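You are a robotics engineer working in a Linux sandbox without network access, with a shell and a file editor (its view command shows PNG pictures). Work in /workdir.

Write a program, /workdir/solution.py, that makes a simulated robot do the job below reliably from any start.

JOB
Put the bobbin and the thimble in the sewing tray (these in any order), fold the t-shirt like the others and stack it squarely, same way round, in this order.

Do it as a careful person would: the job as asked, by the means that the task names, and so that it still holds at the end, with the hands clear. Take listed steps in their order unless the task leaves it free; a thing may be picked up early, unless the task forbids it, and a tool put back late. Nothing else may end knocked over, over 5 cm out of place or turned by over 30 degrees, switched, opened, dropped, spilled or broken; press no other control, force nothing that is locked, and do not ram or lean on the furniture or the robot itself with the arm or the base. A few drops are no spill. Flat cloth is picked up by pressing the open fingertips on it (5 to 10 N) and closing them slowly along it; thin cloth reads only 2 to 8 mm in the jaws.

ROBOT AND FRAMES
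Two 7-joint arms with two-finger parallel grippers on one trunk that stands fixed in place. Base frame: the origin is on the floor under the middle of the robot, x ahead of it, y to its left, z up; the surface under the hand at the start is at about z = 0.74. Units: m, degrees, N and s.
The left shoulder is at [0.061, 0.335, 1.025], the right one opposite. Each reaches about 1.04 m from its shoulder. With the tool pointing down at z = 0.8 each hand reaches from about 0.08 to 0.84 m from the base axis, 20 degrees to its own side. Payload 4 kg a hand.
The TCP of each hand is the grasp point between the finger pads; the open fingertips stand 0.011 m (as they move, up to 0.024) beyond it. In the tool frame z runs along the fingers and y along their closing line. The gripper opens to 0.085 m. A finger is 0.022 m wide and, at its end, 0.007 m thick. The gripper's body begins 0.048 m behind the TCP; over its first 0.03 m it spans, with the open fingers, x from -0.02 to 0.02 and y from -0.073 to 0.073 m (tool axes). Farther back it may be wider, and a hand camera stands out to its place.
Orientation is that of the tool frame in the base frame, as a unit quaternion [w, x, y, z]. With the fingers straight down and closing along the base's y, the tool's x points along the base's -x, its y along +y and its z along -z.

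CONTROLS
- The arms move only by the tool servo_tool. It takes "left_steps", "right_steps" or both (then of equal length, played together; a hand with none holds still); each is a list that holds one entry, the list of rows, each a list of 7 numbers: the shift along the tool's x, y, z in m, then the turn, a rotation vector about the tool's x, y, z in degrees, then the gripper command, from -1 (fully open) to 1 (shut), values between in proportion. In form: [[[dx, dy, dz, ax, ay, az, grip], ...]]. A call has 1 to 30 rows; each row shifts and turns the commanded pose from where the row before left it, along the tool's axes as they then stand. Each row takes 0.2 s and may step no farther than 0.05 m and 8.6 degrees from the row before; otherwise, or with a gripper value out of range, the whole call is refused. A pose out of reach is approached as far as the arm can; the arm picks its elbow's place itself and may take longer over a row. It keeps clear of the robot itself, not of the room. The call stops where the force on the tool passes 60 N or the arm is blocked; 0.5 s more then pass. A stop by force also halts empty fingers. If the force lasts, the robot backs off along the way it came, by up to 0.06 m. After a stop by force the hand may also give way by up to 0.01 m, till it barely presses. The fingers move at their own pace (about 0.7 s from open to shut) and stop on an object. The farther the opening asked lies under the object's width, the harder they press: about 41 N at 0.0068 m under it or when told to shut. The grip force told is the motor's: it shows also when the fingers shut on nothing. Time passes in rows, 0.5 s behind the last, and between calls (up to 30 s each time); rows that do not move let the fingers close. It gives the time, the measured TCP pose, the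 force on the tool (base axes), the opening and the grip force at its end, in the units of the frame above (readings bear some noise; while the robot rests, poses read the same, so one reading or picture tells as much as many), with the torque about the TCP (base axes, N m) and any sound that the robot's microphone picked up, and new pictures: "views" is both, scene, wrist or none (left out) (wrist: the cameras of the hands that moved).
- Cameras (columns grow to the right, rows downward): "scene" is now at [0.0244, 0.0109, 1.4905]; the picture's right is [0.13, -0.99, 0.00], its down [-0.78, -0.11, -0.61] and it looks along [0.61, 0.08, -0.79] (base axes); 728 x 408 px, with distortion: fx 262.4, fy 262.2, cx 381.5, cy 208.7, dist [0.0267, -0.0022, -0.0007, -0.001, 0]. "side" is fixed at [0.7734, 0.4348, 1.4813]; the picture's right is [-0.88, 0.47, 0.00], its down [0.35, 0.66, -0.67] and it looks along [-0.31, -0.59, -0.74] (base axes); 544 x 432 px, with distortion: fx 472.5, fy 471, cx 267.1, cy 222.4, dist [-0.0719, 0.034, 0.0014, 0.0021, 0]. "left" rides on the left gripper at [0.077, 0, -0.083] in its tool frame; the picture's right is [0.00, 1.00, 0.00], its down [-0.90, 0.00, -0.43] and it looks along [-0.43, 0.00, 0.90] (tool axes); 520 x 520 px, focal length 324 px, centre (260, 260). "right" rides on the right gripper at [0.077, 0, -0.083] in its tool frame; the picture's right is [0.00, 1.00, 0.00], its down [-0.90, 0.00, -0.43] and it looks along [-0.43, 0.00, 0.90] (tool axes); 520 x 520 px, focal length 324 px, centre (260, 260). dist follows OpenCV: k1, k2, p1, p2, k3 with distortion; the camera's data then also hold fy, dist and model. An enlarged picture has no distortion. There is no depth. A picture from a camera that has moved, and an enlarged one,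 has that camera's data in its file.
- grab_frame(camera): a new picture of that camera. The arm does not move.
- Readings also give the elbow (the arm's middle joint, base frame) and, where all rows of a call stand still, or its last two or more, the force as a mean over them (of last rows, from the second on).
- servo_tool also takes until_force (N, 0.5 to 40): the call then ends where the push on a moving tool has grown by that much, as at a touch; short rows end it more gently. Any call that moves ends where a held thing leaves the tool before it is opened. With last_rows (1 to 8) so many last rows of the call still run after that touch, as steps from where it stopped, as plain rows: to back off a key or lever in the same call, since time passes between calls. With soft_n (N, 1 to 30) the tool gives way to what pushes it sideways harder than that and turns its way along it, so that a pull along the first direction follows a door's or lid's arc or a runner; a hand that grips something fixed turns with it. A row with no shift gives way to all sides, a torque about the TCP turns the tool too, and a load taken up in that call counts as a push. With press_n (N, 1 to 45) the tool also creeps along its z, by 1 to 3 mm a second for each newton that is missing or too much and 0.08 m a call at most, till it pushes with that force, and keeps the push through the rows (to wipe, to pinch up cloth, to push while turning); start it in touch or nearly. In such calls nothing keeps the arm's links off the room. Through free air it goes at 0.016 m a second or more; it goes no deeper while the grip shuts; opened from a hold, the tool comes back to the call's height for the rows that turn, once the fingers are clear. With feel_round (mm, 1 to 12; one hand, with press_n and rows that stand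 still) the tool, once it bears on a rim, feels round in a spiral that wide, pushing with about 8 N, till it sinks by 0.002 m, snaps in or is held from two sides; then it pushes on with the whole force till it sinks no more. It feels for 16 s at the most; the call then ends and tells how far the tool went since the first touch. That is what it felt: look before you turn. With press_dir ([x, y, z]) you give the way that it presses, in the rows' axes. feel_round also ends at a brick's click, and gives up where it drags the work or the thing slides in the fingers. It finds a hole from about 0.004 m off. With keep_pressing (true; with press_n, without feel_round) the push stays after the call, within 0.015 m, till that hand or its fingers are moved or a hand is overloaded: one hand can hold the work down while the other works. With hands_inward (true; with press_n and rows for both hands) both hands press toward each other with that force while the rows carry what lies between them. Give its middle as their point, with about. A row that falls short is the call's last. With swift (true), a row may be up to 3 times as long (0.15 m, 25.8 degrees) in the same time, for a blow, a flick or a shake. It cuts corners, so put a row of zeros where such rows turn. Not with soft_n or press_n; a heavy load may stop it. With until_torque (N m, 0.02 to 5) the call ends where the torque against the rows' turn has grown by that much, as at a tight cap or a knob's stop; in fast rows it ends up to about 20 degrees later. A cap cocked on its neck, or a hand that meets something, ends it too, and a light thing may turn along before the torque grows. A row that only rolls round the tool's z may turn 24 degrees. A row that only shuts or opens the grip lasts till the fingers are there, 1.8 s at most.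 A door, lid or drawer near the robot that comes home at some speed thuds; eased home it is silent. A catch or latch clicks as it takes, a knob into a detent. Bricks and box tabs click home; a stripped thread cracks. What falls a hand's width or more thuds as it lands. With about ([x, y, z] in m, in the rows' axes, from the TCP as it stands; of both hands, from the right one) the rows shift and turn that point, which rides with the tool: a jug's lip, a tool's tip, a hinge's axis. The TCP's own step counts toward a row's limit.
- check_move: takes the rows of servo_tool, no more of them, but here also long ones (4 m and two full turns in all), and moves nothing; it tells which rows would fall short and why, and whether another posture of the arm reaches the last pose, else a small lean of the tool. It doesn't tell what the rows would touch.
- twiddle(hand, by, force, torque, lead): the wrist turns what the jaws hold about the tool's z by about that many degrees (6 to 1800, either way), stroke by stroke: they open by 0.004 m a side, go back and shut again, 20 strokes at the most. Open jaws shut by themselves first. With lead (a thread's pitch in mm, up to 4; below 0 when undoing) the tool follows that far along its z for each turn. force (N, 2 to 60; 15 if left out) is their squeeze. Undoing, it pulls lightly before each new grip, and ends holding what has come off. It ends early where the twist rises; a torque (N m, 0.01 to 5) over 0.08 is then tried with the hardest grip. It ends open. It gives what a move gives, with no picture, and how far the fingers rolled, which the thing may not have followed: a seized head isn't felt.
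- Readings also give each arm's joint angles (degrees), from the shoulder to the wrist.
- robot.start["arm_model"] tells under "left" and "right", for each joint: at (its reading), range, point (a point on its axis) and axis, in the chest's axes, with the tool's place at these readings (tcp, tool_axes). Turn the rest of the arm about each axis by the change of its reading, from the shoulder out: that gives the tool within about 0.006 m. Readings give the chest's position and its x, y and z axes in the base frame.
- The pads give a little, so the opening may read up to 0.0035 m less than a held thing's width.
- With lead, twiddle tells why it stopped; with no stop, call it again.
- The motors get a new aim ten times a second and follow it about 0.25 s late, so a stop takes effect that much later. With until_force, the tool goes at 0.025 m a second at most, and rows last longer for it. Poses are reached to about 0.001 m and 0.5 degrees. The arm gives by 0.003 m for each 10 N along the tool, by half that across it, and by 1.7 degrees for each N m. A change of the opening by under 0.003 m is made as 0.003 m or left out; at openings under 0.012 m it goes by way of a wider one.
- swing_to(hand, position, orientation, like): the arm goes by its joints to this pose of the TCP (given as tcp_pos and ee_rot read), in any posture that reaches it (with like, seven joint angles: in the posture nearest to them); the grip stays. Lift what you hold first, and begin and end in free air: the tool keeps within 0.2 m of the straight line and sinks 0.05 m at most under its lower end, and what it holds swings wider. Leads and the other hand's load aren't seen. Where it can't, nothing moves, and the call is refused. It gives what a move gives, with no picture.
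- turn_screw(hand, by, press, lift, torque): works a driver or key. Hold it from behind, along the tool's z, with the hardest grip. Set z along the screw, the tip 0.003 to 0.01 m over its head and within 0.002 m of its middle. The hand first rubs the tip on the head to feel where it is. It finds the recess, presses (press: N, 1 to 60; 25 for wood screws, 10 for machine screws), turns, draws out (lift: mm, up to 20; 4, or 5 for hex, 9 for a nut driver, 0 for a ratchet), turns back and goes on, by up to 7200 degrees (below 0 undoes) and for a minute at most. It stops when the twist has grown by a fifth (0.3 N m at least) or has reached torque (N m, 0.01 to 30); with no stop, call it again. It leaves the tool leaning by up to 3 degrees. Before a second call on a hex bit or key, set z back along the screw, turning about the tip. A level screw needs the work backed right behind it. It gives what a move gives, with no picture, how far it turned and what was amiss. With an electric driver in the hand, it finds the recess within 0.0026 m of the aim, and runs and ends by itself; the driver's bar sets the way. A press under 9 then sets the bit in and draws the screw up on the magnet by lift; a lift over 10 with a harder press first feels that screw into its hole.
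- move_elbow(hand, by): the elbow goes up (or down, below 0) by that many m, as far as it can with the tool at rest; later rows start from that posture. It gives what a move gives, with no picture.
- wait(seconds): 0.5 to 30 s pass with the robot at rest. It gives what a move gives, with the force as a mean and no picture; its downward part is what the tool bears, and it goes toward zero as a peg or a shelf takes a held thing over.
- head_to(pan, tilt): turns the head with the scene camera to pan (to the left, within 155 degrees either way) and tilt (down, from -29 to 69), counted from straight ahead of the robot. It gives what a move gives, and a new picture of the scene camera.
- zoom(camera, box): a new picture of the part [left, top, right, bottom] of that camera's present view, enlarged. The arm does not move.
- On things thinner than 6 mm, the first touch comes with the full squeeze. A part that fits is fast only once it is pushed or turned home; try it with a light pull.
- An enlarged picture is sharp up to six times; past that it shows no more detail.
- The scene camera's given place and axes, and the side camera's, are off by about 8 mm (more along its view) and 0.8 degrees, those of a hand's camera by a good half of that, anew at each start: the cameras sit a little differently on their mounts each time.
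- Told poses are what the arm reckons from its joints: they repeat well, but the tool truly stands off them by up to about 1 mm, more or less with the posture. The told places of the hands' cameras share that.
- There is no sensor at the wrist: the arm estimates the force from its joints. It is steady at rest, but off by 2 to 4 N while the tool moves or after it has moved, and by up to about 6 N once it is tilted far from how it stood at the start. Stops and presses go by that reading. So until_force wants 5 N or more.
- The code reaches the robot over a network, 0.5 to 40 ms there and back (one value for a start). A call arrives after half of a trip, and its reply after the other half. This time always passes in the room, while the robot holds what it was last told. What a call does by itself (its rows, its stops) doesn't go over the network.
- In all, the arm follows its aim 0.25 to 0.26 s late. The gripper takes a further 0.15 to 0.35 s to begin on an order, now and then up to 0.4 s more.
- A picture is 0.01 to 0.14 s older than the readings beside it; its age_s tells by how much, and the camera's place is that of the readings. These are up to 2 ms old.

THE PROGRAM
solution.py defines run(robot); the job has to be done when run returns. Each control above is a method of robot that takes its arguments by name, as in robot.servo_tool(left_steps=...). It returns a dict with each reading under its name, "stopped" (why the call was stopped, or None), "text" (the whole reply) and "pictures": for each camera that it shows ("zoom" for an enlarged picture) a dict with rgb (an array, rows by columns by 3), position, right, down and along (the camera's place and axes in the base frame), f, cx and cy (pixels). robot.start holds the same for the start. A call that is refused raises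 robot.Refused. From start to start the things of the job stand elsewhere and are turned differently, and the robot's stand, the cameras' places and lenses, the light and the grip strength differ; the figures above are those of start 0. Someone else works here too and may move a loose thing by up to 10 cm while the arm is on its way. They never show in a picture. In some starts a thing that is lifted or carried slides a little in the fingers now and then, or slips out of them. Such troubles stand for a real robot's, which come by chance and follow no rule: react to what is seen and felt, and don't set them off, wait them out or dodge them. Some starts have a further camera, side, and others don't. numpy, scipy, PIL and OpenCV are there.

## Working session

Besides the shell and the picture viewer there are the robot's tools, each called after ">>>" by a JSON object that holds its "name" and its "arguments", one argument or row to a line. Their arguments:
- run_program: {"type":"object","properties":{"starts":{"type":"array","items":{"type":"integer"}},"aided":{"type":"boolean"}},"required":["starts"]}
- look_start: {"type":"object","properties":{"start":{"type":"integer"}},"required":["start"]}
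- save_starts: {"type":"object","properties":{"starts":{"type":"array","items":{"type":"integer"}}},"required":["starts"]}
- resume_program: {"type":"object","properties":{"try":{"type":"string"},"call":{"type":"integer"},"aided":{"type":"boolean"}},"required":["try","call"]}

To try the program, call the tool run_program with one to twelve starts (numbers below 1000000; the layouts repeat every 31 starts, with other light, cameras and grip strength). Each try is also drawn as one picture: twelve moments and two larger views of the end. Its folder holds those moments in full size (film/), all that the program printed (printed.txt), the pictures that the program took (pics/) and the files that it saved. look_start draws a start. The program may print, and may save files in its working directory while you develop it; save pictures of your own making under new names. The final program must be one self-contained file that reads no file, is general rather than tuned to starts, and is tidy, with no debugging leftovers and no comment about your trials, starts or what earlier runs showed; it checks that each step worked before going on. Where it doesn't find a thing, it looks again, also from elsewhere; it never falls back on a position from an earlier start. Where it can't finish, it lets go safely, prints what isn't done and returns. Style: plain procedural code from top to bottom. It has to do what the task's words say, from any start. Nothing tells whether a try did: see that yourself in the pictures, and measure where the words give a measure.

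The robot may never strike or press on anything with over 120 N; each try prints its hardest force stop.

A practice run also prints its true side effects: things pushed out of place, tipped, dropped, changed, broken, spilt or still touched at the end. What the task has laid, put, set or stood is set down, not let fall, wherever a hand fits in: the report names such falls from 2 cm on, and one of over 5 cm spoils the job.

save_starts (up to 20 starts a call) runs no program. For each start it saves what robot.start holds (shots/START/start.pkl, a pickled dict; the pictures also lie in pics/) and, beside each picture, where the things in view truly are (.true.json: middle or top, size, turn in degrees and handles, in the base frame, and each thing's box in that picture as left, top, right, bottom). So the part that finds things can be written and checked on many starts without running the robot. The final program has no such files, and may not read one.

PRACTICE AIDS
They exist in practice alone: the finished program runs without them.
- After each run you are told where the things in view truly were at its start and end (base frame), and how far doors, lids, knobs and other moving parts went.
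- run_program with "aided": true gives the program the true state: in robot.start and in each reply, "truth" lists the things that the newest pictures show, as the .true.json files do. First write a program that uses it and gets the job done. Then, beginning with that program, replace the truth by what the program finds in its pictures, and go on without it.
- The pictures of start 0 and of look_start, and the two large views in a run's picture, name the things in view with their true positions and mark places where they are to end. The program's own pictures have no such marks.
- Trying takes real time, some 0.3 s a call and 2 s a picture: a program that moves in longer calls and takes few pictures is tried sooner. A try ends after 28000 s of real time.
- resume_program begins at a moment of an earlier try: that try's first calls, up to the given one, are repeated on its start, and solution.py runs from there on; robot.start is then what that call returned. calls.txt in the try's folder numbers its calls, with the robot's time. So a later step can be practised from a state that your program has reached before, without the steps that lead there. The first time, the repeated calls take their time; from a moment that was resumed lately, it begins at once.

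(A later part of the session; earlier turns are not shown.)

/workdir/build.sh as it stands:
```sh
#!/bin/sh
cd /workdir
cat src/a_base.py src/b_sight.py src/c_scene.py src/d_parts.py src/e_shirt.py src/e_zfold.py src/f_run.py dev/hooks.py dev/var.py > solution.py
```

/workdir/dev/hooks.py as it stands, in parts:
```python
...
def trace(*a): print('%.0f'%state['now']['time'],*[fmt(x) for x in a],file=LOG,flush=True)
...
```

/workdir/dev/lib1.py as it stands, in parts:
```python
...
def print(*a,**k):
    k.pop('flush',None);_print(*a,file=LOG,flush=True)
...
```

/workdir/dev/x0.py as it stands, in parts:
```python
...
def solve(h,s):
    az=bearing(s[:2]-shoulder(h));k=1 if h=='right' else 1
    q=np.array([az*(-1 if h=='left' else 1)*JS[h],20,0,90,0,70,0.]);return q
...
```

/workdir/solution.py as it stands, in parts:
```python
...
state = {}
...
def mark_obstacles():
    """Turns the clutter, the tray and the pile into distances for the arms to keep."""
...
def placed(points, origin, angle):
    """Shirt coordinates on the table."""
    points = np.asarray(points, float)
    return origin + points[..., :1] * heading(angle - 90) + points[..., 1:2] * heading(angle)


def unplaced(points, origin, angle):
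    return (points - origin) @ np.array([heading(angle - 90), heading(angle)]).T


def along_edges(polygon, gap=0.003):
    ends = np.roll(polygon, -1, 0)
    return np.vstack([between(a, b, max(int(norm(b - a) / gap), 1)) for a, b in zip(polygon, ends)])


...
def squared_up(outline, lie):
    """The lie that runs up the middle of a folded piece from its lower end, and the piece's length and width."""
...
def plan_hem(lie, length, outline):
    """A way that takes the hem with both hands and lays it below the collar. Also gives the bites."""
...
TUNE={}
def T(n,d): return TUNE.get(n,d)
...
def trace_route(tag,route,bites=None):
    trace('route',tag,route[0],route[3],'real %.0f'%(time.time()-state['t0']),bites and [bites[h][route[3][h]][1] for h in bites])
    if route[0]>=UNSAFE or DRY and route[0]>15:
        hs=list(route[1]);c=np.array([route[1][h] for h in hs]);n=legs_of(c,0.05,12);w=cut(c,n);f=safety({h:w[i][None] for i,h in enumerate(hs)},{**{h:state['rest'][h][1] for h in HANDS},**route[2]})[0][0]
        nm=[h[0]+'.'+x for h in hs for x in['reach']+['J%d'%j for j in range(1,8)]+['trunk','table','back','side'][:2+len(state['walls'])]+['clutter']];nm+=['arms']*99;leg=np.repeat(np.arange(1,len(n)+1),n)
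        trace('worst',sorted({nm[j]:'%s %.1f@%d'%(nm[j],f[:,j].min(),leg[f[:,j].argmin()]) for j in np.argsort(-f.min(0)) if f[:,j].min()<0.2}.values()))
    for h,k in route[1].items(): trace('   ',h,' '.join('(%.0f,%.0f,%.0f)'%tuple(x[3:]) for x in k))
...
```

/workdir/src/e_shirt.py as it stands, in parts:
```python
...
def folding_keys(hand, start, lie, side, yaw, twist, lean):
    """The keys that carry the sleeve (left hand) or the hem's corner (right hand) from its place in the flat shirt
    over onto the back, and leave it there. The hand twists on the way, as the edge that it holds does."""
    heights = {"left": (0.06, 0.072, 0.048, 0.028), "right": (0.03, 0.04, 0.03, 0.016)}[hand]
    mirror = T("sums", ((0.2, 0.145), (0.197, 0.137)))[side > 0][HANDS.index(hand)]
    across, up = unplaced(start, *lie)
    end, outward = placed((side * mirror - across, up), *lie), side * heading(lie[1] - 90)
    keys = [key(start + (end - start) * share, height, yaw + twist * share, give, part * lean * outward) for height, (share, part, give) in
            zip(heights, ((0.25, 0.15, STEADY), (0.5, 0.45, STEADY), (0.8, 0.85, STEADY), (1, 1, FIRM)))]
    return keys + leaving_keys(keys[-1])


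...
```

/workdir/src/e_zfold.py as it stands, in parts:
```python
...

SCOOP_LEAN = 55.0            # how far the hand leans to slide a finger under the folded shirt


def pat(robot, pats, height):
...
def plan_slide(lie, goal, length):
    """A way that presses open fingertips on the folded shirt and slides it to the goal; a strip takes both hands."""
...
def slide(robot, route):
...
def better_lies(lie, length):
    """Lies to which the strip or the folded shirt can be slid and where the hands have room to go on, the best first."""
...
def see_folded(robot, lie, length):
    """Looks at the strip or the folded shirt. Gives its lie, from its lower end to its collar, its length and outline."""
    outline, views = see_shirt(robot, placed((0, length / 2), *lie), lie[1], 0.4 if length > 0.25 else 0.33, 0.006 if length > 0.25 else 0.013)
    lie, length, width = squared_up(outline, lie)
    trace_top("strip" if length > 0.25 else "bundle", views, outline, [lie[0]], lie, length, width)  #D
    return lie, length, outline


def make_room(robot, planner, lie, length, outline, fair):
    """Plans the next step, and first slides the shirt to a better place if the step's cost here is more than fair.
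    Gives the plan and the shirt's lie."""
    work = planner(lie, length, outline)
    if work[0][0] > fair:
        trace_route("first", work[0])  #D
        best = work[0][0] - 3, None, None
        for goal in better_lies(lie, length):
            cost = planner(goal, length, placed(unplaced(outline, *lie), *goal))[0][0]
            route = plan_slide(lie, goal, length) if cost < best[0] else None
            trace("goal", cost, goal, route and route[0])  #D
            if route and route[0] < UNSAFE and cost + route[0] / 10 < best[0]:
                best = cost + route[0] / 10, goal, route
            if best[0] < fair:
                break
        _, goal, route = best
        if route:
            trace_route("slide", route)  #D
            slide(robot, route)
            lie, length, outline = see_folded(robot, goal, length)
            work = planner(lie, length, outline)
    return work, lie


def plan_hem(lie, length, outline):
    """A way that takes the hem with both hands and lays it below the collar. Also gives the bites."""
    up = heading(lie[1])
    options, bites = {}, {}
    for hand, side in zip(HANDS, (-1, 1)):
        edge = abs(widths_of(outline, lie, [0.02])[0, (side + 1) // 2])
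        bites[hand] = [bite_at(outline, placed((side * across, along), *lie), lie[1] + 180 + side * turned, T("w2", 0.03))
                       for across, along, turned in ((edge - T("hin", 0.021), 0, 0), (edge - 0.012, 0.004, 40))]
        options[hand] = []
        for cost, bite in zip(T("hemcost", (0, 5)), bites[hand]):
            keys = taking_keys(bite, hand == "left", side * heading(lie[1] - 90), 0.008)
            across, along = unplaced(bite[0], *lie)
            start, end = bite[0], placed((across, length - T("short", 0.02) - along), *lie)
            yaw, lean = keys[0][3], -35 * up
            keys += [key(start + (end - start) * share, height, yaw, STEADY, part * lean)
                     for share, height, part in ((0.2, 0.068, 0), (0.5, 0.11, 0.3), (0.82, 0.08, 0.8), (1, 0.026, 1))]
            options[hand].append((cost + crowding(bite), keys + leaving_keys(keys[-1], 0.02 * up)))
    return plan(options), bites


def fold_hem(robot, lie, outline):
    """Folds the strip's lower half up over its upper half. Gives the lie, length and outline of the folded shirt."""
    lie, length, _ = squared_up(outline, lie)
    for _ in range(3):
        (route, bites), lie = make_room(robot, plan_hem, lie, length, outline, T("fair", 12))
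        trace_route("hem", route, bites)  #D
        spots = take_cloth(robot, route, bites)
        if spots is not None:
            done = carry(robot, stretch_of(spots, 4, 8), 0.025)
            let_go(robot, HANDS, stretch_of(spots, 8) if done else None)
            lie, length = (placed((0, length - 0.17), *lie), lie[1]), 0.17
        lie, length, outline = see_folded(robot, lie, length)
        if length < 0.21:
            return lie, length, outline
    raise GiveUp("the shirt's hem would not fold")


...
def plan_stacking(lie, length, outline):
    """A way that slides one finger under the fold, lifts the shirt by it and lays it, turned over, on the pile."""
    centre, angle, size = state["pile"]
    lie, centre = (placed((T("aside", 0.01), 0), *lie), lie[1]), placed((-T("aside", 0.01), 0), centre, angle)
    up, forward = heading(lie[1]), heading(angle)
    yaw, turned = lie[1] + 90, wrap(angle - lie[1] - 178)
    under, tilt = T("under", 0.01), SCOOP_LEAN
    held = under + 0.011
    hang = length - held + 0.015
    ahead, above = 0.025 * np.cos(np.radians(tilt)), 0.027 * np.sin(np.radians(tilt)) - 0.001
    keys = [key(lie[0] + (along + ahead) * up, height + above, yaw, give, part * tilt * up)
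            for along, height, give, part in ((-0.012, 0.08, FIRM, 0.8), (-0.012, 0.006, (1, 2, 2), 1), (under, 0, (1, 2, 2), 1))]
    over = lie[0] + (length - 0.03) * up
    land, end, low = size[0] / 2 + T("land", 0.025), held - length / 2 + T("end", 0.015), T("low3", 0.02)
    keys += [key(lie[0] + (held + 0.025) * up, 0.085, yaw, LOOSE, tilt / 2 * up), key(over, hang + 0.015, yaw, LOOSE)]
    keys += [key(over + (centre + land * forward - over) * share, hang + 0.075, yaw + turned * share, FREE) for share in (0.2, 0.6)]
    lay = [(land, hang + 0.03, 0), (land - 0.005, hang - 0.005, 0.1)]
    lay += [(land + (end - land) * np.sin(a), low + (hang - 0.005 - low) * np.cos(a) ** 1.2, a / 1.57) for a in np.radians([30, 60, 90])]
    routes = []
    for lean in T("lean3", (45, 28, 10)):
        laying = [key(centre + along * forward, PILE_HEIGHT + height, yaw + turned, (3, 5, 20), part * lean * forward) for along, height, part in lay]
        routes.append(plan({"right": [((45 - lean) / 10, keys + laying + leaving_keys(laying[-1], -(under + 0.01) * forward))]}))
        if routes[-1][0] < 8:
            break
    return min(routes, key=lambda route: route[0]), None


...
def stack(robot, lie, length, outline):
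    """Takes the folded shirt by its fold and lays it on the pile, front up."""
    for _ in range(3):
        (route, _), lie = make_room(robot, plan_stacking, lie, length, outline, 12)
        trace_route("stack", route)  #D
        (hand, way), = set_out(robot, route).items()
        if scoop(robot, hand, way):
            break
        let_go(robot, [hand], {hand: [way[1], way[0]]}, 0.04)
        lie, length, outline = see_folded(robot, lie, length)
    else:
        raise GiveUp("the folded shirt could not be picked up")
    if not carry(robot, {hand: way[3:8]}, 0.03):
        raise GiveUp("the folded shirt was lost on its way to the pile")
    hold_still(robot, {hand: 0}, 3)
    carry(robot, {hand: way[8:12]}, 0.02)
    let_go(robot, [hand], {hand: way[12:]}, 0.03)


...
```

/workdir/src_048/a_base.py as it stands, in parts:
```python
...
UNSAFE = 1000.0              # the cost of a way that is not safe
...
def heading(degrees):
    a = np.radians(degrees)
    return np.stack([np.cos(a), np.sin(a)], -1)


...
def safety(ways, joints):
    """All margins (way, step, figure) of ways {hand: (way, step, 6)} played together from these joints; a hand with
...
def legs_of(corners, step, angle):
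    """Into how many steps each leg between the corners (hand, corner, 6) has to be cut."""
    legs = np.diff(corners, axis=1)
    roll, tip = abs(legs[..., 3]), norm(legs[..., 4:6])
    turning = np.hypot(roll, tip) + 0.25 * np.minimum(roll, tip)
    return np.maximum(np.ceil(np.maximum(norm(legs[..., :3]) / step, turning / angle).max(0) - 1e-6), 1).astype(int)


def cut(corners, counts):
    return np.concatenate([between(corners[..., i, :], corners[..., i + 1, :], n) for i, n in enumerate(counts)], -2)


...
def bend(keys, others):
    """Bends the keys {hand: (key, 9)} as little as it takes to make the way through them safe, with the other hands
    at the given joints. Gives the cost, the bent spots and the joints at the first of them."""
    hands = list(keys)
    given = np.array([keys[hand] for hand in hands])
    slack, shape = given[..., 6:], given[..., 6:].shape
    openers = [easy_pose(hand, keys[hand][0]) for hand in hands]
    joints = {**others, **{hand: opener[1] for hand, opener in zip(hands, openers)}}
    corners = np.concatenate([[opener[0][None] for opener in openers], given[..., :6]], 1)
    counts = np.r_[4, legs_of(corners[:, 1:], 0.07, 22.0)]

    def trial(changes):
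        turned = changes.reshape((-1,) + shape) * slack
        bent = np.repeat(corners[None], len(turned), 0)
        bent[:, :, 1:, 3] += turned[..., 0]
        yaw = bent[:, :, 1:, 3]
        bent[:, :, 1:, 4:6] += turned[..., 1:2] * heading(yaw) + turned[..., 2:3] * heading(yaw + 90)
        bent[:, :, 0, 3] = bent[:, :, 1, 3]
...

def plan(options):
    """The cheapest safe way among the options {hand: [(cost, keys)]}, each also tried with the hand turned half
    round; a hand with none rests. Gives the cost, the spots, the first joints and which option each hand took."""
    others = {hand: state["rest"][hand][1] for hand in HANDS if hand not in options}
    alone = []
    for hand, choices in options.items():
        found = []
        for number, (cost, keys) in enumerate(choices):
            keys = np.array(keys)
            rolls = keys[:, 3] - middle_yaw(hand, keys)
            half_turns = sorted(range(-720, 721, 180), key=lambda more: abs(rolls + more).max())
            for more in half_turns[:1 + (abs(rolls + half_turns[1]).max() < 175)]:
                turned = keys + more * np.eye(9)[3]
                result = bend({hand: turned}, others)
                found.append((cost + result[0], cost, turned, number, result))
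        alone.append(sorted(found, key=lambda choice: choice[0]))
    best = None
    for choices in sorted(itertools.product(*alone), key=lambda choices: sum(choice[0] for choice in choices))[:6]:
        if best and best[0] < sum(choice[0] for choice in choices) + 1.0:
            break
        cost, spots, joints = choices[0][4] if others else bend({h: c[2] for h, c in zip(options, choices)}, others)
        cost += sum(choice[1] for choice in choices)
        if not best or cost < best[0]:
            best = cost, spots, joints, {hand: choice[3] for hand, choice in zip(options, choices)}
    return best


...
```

View /workdir/tmp/a.png

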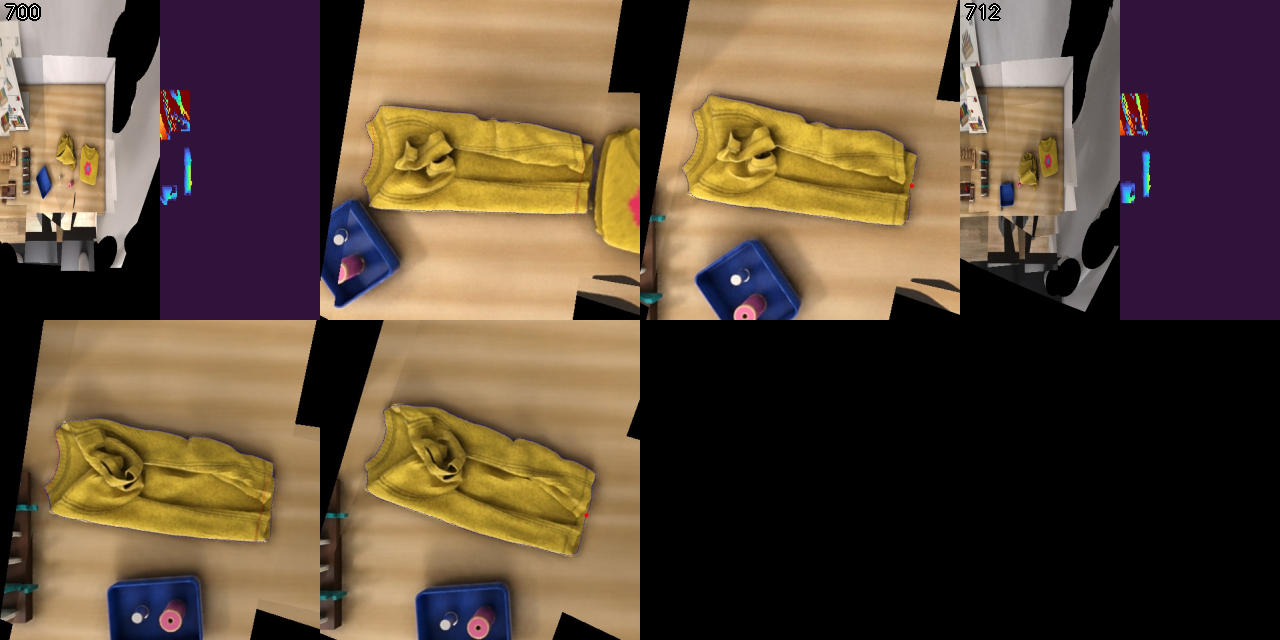

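```bash
cd /workdir && cat > tmp/hw.py <<'E'
import glob,re,sys,numpy as np
for run in sys.argv[1:]:
  for d in sorted(glob.glob('/workdir/runs/%s_start*'%run)):
    L=open(d+'/log.txt').read().splitlines()
    t=[l for l in L if 'TUNE' in l][0].split('TUNE')[1].replace(' ','')
    o=[]
    for l in L:
        if re.match(r'\d+ side1 ',l):
            w=np.array([[float(x) for x in r.split()] for r in re.search(r'\[\[(.*)\] \[(.*)\]\]',l).groups()]);o.append('near %s far %s'%((w[0,[0,1,3,5]]*-1000).astype(int),(w[1,[0,1,3,5]]*1000).astype(int)))
        if re.match(r'\d+ bundle ',l): o.append('b '+' '.join(l.split(')')[-1].split()[:2]))
        if re.match(r'\d+ route (hem|first)',l): o.append(l.split()[2][0]+l.split()[3][:4])
    print(d[-12:].replace('_start',' '),t[:70],*o)
E
python3 tmp/hw.py 043 044 045 060
```

```text
s/043 0 {'shots':('left',),'tilt':4,'lb':(0.021,0.011,0.001),'tw':(0,0),'ftw': near [58 61 68 68] far [91 92 81 73] f12.0 h12.0 h6.83 b 0.1673 0.1591 f12.0 b 0.1692 0.1589
s/043 1 {'shots':('left',),'tilt':4,'lb':(0.025,0.011,0.001),'tw':(0,0),'ftw': near [62 63 64 63] far [88 86 88 87] f48.0 h13.0 b 0.1676 0.161
/043 13 {'shots':('left',),'tilt':4,'lb':(0.021,0.011,0.001),'tw':(57,45),'ftw near [56 56 63 61] far [83 86 91 89] f22.9 h13.6 b 0.1633 0.1516
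/043 15 {'shots':('left',),'tilt':4,'lb':(0.025,0.011,0.001),'tw':(57,45),'ftw near [67 66 64 61] far [84 90 91 91] h7.84 b 0.1651 0.1679 f1031 b 0.1724 0.1672
/043 16 {'shots':('left',),'tilt':4,'lb':(0.021,0.011,0.001),'tw':(25,45),'ftw near [63 65 68 67] far [79 83 79 78] h11.5 b 0.1719 0.1543
/043 17 {'shots':('left',),'tilt':4,'lb':(0.025,0.011,0.001),'tw':(25,45),'ftw near [67 67 69 71] far [79 91 91 88] h8.48 b 0.1702 0.1664 f1066 b 0.1708 0.1661
s/043 4 {'shots':('left',),'tilt':4,'lb':(0.021,0.011,0.001),'tw':(57,45),'ftw near [60 61 63 60] far [76 82 86 85] f36.3 h24.1 b 0.1779 0.1554
s/043 5 {'shots':('left',),'tilt':4,'lb':(0.025,0.011,0.001),'tw':(0,0),'ftw': near [65 67 63 60] far [82 88 92 86] h6.53 b 0.1652 0.1652 f25.8 b 0.165 0.1649
s/043 6 {'shots':('left',),'tilt':4,'lb':(0.025,0.011,0.001),'tw':(57,45),'ftw near [68 70 69 66] far [71 70 85 84] h8.84 b 0.1627 0.1595
s/043 7 {'shots':('left',),'tilt':4,'lb':(0.021,0.011,0.001),'tw':(25,45),'ftw near [50 57 60 64] far [80 90 87 83] f42.1 h7.89 b 0.1633 0.1638 f1501 b 0.1658 0.1632
s/043 8 {'shots':('left',),'tilt':4,'lb':(0.025,0.011,0.001),'tw':(25,45),'ftw near [61 66 71 73] far [77 77 77 73] h9.06 b 0.1687 0.1598
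s/043 9 {'shots':('left',),'tilt':4,'lb':(0.021,0.011,0.001),'tw':(0,0),'ftw': near [45 49 55 55] far [72 82 96 89] f13.4 h9.60 b 0.1585 0.1497 f13.1 b 0.1591 0.1448
044 622 {} near [76 76 76 75] far [89 89 83 75] h9.44 b 0.1665 0.1703 f1037 b 0.1682 0.1695
044 623 {} near [62 65 68 69] far [86 89 96 89] f35.0 h14.4 b 0.1648 0.1662 f1072 b 0.1644 0.1647
044 630 {} near [77 79 80 81] far [100 103 107  99] f1137 h56.3 b 0.1545 0.2055
044 631 {} near [57 60 65 64] far [85 92 97 89] f25.1 h7.64 b 0.1654 0.1815 f1156 b 0.1679 0.181
044 632 {} near [74 75 75 74] far [87 92 92 90] f23.7 h10.8 b 0.1608 0.1797 f1364 b 0.1615 0.1781
044 638 {} near [61 66 75 81] far [85 82 83 74] f54.0 h14.4 b 0.169 0.163
044 639 {} near [74 77 79 77] far [80 79 83 82] h6.71 b 0.1642 0.164 f17.6 b 0.1646 0.1638
044 640 {} near [68 70 72 71] far [102 102  99  89] f36.7 h11.9 b 0.1688 0.1898 f79.5 b 0.1711 0.1888
044 641 {} near [64 65 69 70] far [ 92 100  97  87] h6.74 b 0.1666 0.1893 f1098 b 0.1663 0.1883
044 642 {} near [67 71 77 80] far [ 89  95 102  98] f20.9 h12.9 b 0.172 0.1784 f1342 b 0.1721 0.1758
044 643 {} near [60 66 75 77] far [87 91 81 72] f13.9 h13.9 b 0.1675 0.166
044 650 {} near [76 75 70 65] far [89 89 88 87] f24.0 h18.1 b 0.163 0.1715
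045 630 {'sums':((0.2,0.145),(0.197,0.137))} near [72 76 80 81] far [ 77  75  92 101] f19.7 h7.43 b 0.1671 0.178 f26.1 b 0.1679 0.1773
045 631 {'sums':((0.2,0.145),(0.197,0.137))} near [47 53 62 64] far [76 81 93 90] f32.8 h12.6 b 0.1744 0.16 f1055 b 0.1716 0.1619
045 632 {'sums':((0.19,0.15),(0.185,0.148))} near [57 60 65 64] far [79 87 89 86] f34.3 h34.3 b 0.1725 0.1723
045 639 {'sums':((0.2,0.145),(0.197,0.137))} near [59 64 71 75] far [67 65 80 77] f12.0 h7.37 b 0.1615 0.1512 f1039 b 0.1624 0.1509
045 640 {'sums':((0.2,0.145),(0.197,0.137))} near [53 60 68 69] far [68 73 79 78] f50.9 h18.8 b 0.1636 0.151 f18.7 b 0.1664 0.1477
045 641 {'sums':((0.2,0.145),(0.197,0.137))} near [48 53 65 66] far [67 68 90 94] h8.34 b 0.1644 0.158 f1088 b 0.1653 0.1537
045 644 {'sums':((0.2,0.145),(0.197,0.137))} near [59 63 70 74] far [75 84 93 91] f12.2 h8.22 b 0.169 0.1645 f1061 b 0.1717 0.1641
045 645 {'sums':((0.19,0.15),(0.185,0.148))} near [58 62 65 65] far [79 85 84 86] f21.7 h10.5 b 0.1665 0.1527 f1395 b 0.1689 0.1528
045 646 {'sums':((0.19,0.15),(0.185,0.148))}
045 647 {'sums':((0.2,0.145),(0.197,0.137))} near [47 51 60 66] far [73 77 90 96] f16.9 h8.71 b 0.1656 0.1589 f1030 b 0.1632 0.1554
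045 648 {'sums':((0.2,0.145),(0.197,0.137))} near [70 72 75 71] far [71 74 85 90] f15.8 h6.73 b 0.1691 0.1663 f1253 b 0.1686 0.165
045 649 {'sums':((0.2,0.145),(0.197,0.137))} near [49 55 66 73] far [76 83 86 92] f17.5 h9.04 b 0.1671 0.1614 f1089 b 0.1691 0.1605
060 700 {'under':0.009,'aside':0.01} near [53 59 68 81] far [72 76 72 74] f71.8 h1027
060 701 {'under':0.009,'aside':0.01} near [51 57 67 71] far [78 84 85 87] f12.9 h12.9 b 0.1732 0.1664 f1032 b 0.1756 0.1638
060 702 {'under':0.009,'aside':0.01} near [54 59 67 71] far [69 79 82 80] f43.3 h14.3 b 0.1714 0.1595 f1074 b 0.1709 0.1601
060 703 {'under':0.009,'aside':0.01} near [64 69 77 80] far [70 75 96 94] f24.3 h9.33 b 0.1704 0.1704 f1206 b 0.1705 0.1704
060 704 {'under':0.014,'aside':0.005} near [59 63 72 78] far [70 81 91 95] f12.7 h12.7 b 0.1659 0.1684
060 705 {'under':0.009,'aside':0.01} near [47 56 71 79] far [75 79 88 74] f1072 h17.2 b 0.1629 0.1602
060 706 {'under':0.014,'aside':0.005} near [67 71 76 75] far [72 87 91 92] h11.0 b 0.1738 0.1659
060 707 {'under':0.014,'aside':0.005} near [49 53 60 64] far [68 79 88 96] f30.8 h16.8 b 0.1669 0.1603 f1423 b 0.1676 0.1587
060 708 {'under':0.014,'aside':0.005} near [45 51 61 68] far [79 85 97 94] f25.1 h16.6 b 0.1657 0.1686 f65.6 b 0.1654 0.1694
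060 710 {'under':0.009,'aside':0.01} near [70 74 79 82] far [69 74 84 85] f13.0 h7.41 b 0.158 0.1663 f1291 b 0.1591 0.1676
060 712 {'under':0.014,'aside':0.005} near [54 60 68 72] far [77 85 84 85] f27.4 h1037
060 723 {'under':0.014,'aside':0.005} near [49 54 60 60] far [ 64  70  89 101] f21.8 h12.3 b 0.1576 0.165 f1187 b 0.1581 0.1619
```

```bash
cd /workdir && cat > tmp/hp.py <<'E'
# replans the hem offline from the logged strips of runs
import sys,os,pickle,glob,re
os.environ['DRY']='1'
exec(compile(open('/workdir/solution.py').read(),'/workdir/solution.py','exec'))
TUNE.update(eval(os.environ.get('TUNE','{}')))
def ccw(p):
    p=along_edges(np.array(p),0.001);return ndimage.gaussian_filter1d(p if cv2.contourArea(p.astype(np.float32),oriented=True)>0 else p[::-1],1.2,axis=0,mode='wrap')
def load(d):
    state.clear();state.update(pickle.load(open(d+'/state.pkl','rb'))[0]);state['now']={'time':0};state['t0']=time.time();mark_obstacles()
    L=open(d+'/log.txt').read().splitlines();l=[l for l in L if re.match(r'\d+ side1 ',l)][-1]
    num=lambda s:[float(x) for x in re.findall(r'-?\d+\.?\d*(?:e-?\d+)?',s)]
    x=num(l.split('side1')[1]);lie=(np.array(x[:2]),x[2]);w=np.array(x[3:17]).reshape(2,7);rows=np.r_[0,np.arange(0.065,0.26,0.045),0.325]
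    o=ccw(placed(np.vstack([np.c_[w[1],rows],np.c_[w[0],rows][::-1]]),*lie));lie,length,_=squared_up(o,lie);length=0.335;out=[(lie,length,o)]
    for l in L:
        if re.match(r'\d+ strip ',l):
            x=num(l.split('strip')[1]);g=(np.array(x[:2]),x[2]);out.append((g,x[3],placed(unplaced(o,*lie),*g)))
    return out
if __name__=='__main__':
  for a in sys.argv[1:]:
    for d in sorted(glob.glob('/workdir/runs/%s_start%s'%tuple(a.split('/')))):
        try: cases=load(d)
        except IndexError: continue
        for c in cases[-1:] if os.environ.get('LAST') else cases:
            t=time.time();r,b=plan_hem(*c)
            if os.environ.get('V'): print(d,c[0]);trace_route('hem',r,b)
            else: print(d[-12:],'%.1f'%r[0],list(r[3].values()),'%.0fs'%(time.time()-t),flush=True)
E
./build.sh; V=1 python3 tmp/hp.py 060/700 060/712 | cut -c1-250
```

```text
/workdir/runs/060_start700 (array([ 0.572, -0.284]), np.float64(84.580956828584))
0 route hem 22.82 {'left': 0, 'right': 0} real 19 (264.6 264.6)
0 worst ()
0     left (-5,13,-5) (-6,11,-2) (-1,4,-6) (7,11,-17) (-3,9,-8) (-2,25,-17) (-3,7,-29) (0,8,-26) (-0,10,-24) (25,20,-13)
0     right (-185,-0,6) (-185,-2,3) (-186,-9,6) (-185,-6,1) (-185,-5,16) (-185,5,5) (-181,-5,-4) (-182,-6,-1) (-179,-4,-0) (-141,5,-7)
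/workdir/runs/060_start700 (array([ 0.615, -0.179]), 79.43)
0 route hem 12.32 {'left': 0, 'right': 0} real 38 (259.4 259.4)
0     left (171,7,-5) (170,-1,0) (174,14,-12) (180,7,-18) (172,10,-19) (173,10,-30) (173,7,-50) (172,-4,-47) (169,4,-50) (170,16,-46)
0     right (-181,-6,8) (-180,-7,5) (-186,-15,-4) (-190,-18,3) (-191,-11,9) (-190,-3,10) (-187,14,-4) (-188,17,1) (-186,22,-0) (-169,27,-1)
/workdir/runs/060_start712 (array([ 0.681, -0.093]), np.float64(80.04759017916949))
0 route hem 39.48 {'left': 1, 'right': 1} real 12 (220 300)
0 worst (l.clutter -5.1@8)
0     left (309,-0,-9) (306,2,-4) (305,3,-3) (307,10,-9) (309,12,-9) (314,23,-22) (310,-4,-30) (294,-16,-12) (310,12,-36) (308,2,-38)
0     right (-146,10,4) (-148,9,5) (-149,-2,11) (-147,0,0) (-148,5,6) (-147,19,1) (-146,19,21) (-126,15,38) (-149,38,11) (-138,35,18)
/workdir/runs/060_start712 (array([ 0.669, -0.114]), 71.18)
0 route hem 16.52 {'left': 0, 'right': 0} real 18 (251.2 251.2)
0 worst ()
0     left (163,-0,-7) (161,5,-2) (165,14,-8) (176,6,-21) (165,9,-19) (164,4,-28) (161,-7,-35) (159,-4,-28) (159,-2,-31) (155,-2,-36)
0     right (-193,4,11) (-195,3,12) (-197,-6,10) (-199,-5,2) (-199,1,15) (-199,10,14) (-199,26,8) (-198,30,16) (-198,34,16) (-199,37,15)
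```

```bash
cd /workdir && cp -r src src_060 && python3 - <<'E'
p='src/a_base.py';s=open(p).read()
old=s[s.index("    counts = np.r_[4, legs_of(corners[:, 1:], 0.07, 22.0)]"):s.index("def plan(options):")]
new='''
    def trial(changes, counts, stiffness):
        turned = changes.reshape((-1,) + shape) * slack
        bent = np.repeat(corners[None], len(turned), 0)
        bent[:, :, 1:, 3] += turned[..., 0]
        yaw = bent[:, :, 1:, 3]
        bent[:, :, 1:, 4:6] += turned[..., 1:2] * heading(yaw) + turned[..., 2:3] * heading(yaw + 90)
        bent[:, :, 0, 3] = bent[:, :, 1, 3]
        ways = cut(bent, counts)
        figures, tracks = safety({hand: ways[:, i] for i, hand in enumerate(hands)}, joints)
        figures = figures[:, 3:].reshape(len(figures), -1)
        misses = [changes, 0.02 * np.diff(turned, axis=2).reshape(len(turned), -1), stiffness * np.minimum(figures - 1.0, 0)]
        return np.concatenate(misses, 1), figures.min(1), bent, tracks

    def steps_for(bent):
        return np.r_[4, legs_of(bent[:, 1:], 0.07, 22.0)]

    size = int(np.prod(shape))
    changes, counts = np.zeros(size), steps_for(corners)
    shares = np.array([0, 0.03, 0.1, 0.25, 0.5, 0.75, 1.0])[:, None]
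    for stiffness in T("stiff", (1.5, 4.0)):
        for _ in range(20):
            probes = trial(changes + np.vstack([np.zeros(size), 0.02 * np.eye(size)]), counts, stiffness)[0]
            slopes = (probes[1:] - probes[0]) / 0.02
            step = np.linalg.solve(slopes @ slopes.T + 0.5 * np.eye(size), -slopes @ probes[0])
            step *= min(1.0, 35 / max(abs(step * slack.ravel()).max(), 1e-9))
            misses, _, bent, _ = trial(changes + shares * step, counts, stiffness)
            costs = (misses ** 2).sum(1)
            changes = changes + shares[costs.argmin()] * step
            if costs.min() >= 0.98 * costs[0]:
                break
        counts = np.maximum(counts, steps_for(bent[costs.argmin()]))
        misses, least, bent, tracks = trial(changes[None], counts, 1.5)
        if not -T("hope", 4) < least[0] < 0:
            break
    cost = (misses ** 2).sum() + (UNSAFE if least[0] < 0 else 0)
    return cost, dict(zip(hands, bent[0, :, 1:])), {hand: tracks[hand][0, 3] for hand in hands}


'''
s=s.replace(old,new)
s=s.replace('''    for choices in sorted(itertools.product(*alone), key=lambda choices: sum(choice[0] for choice in choices))[:6]:
        if best and best[0] < sum(choice[0] for choice in choices) + 1.0:
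            break''','''    for rank, choices in enumerate(sorted(itertools.product(*alone), key=lambda choices: sum(choice[0] for choice in choices))):
        if best and (best[0] < sum(choice[0] for choice in choices) + 1.0 or rank >= (6 if best[0] < UNSAFE else 12)):
            break''')
open(p,'w').write(s)
E
cat > tmp/hq.py <<'E'
import sys
src=open('/workdir/tmp/hp.py').read().replace("if __name__=='__main__'","if 0").replace('/workdir/solution.py',sys.argv[1]);exec(src)
rng=np.random.default_rng(1)
for d in sys.argv[2:]:
    lie,length,o=load('/workdir/runs/060_start'+d)[-1];out=[];t=time.time()
    for k in range(6):
        l=unplaced(o,*lie);l[:,0]*=1-rng.uniform(0,0.14)*np.clip(1-l[:,1]/0.15,0,1);l[:,1]+=rng.uniform(-0.15,0.15)*l[:,0]*np.clip(1-l[:,1]/0.15,0,1)
        g=lie[0]+rng.normal(0,0.004,2),lie[1]+rng.normal(0,1.5);out.append('%.0f'%plan_hem(g,length,placed(l,*g))[0][0])
    print(sys.argv[1][-10:],d,*out,'%.0fs'%(time.time()-t),flush=True)
E
cp solution.py tmp/old_sol.py; ./build.sh; export OMP_NUM_THREADS=1; python3 tmp/hq.py /workdir/tmp/old_sol.py 700 712 > tmp/o1.txt 2>&1 & python3 tmp/hq.py /workdir/solution.py 700 712; wait; cat tmp/o1.txt
```

```text
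olution.py 700 23 24 46 14 31 16 141s
olution.py 712 34 20 30 30 19 23 96s
old_sol.py 700 23 1088 1127 14 1044 33 105s
old_sol.py 712 35 1027 30 30 25 44 83s
```

```bash
cd /workdir && python3 - <<'E'
p='src/e_zfold.py';s=open(p).read()
old=s[s.index("    work = planner(lie, length, outline)\n    if work[0][0] > fair:"):s.index("def plan_hem(")]
new='''    work = planner(lie, length, outline)
    for limit in (FAIR, UNSAFE):
        if work[0][0] < limit:
            break
        trace_route("first", work[0])  #D
        best = work[0][0] - 3, None, None
        for goal in better_lies(lie, length):
            cost = planner(goal, length, placed(unplaced(outline, *lie), *goal))[0][0]
            route = plan_slide(lie, goal, length) if cost < best[0] else None
            trace("goal", cost, goal, route and route[0])  #D
            if route and route[0] < UNSAFE and cost + route[0] / 10 < best[0]:
                best = cost + route[0] / 10, goal, route
            if best[0] < FAIR:
                break
        _, goal, route = best
        if not route:
            break
        trace_route("slide", route)  #D
        slide(robot, route)
        lie, length, outline = see_folded(robot, goal, length)
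        work = planner(lie, length, outline)
    return work, lie


'''
s=s.replace(old,new)
s=s.replace("def make_room(robot, planner, lie, length, outline, fair):","def make_room(robot, planner, lie, length, outline):")
s=s.replace('plan_hem, lie, length, outline, T("fair", 12))','plan_hem, lie, length, outline)').replace("plan_stacking, lie, length, outline, 12)","plan_stacking, lie, length, outline)")
s=s.replace("SCOOP_LEAN = 55.0            # how far the hand leans to slide a finger under the folded shirt\n","SCOOP_LEAN = 55.0            # how far the hand leans to slide a finger under the folded shirt\nFAIR = 12.0                  # the cost of a way that needs no awkward leans\n")
s=s.replace('T("aside", 0.01)','T("aside", 0.004)').replace('T("under", 0.01)','T("under", 0.015)')
open(p,'w').write(s)
p='src/e_shirt.py';s=open(p).read()
s=s.replace("((0.2, 0.145), (0.197, 0.137))","((0.2, 0.15), (0.195, 0.141))")
open(p,'w').write(s)
E
cat > dev/var.py <<'E'
VAR={}
def variant(v,known):
    return {}
E
./build.sh; timeout 500 python3 tmp/dry.py 18 2>&1 | cut -c1-200 | grep -v '^0\? *[0-9]*     ' | tail -20
```

```text
136 route first 49 {'left': 0, 'right': 0} real 27 None
136 worst ()
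136 goal 19.56 ([ 0.613 -0.174] 78) 0.4559
136 goal 12.37 ([ 0.606 -0.177] 86) 0.4559
136 goal 24.85 ([ 0.651 -0.168] 70) None
136 goal 17.48 ([ 0.643 -0.162] 94) None
136 route slide 0.4559 {'left': 0, 'right': 0} real 95 None
150 slid ([-0.  0. -0.  0.  0. -0.] [-0. -0. -0. -0.  0.  0.])
158 route hem 12.8 {'left': 0, 'right': 0} real 111 (266 266)
167 pinch left [ 0.548 -0.161  0.754 -3.994  1.592 -0.119] 0.011 0
171 pinch right [   0.664   -0.169    0.755 -183.917   -3.207    0.249] 0.011 0.1
174 carry None (0.011 0.011)
191 pile moved [0. 0.] 0
191 route stack 5.826 {'right': 0} real 113 None
198 scooped 0.011 [   0.622    0.001    0.754 -184.       3.832   54.869]
204 carry None (0.011)
208 carry None (0.011)
212 pat 0 {'right': 0}
237 END real 113
242 check ([0. 0.] 0 [0.178 0.163] [0.178 0.163])
```

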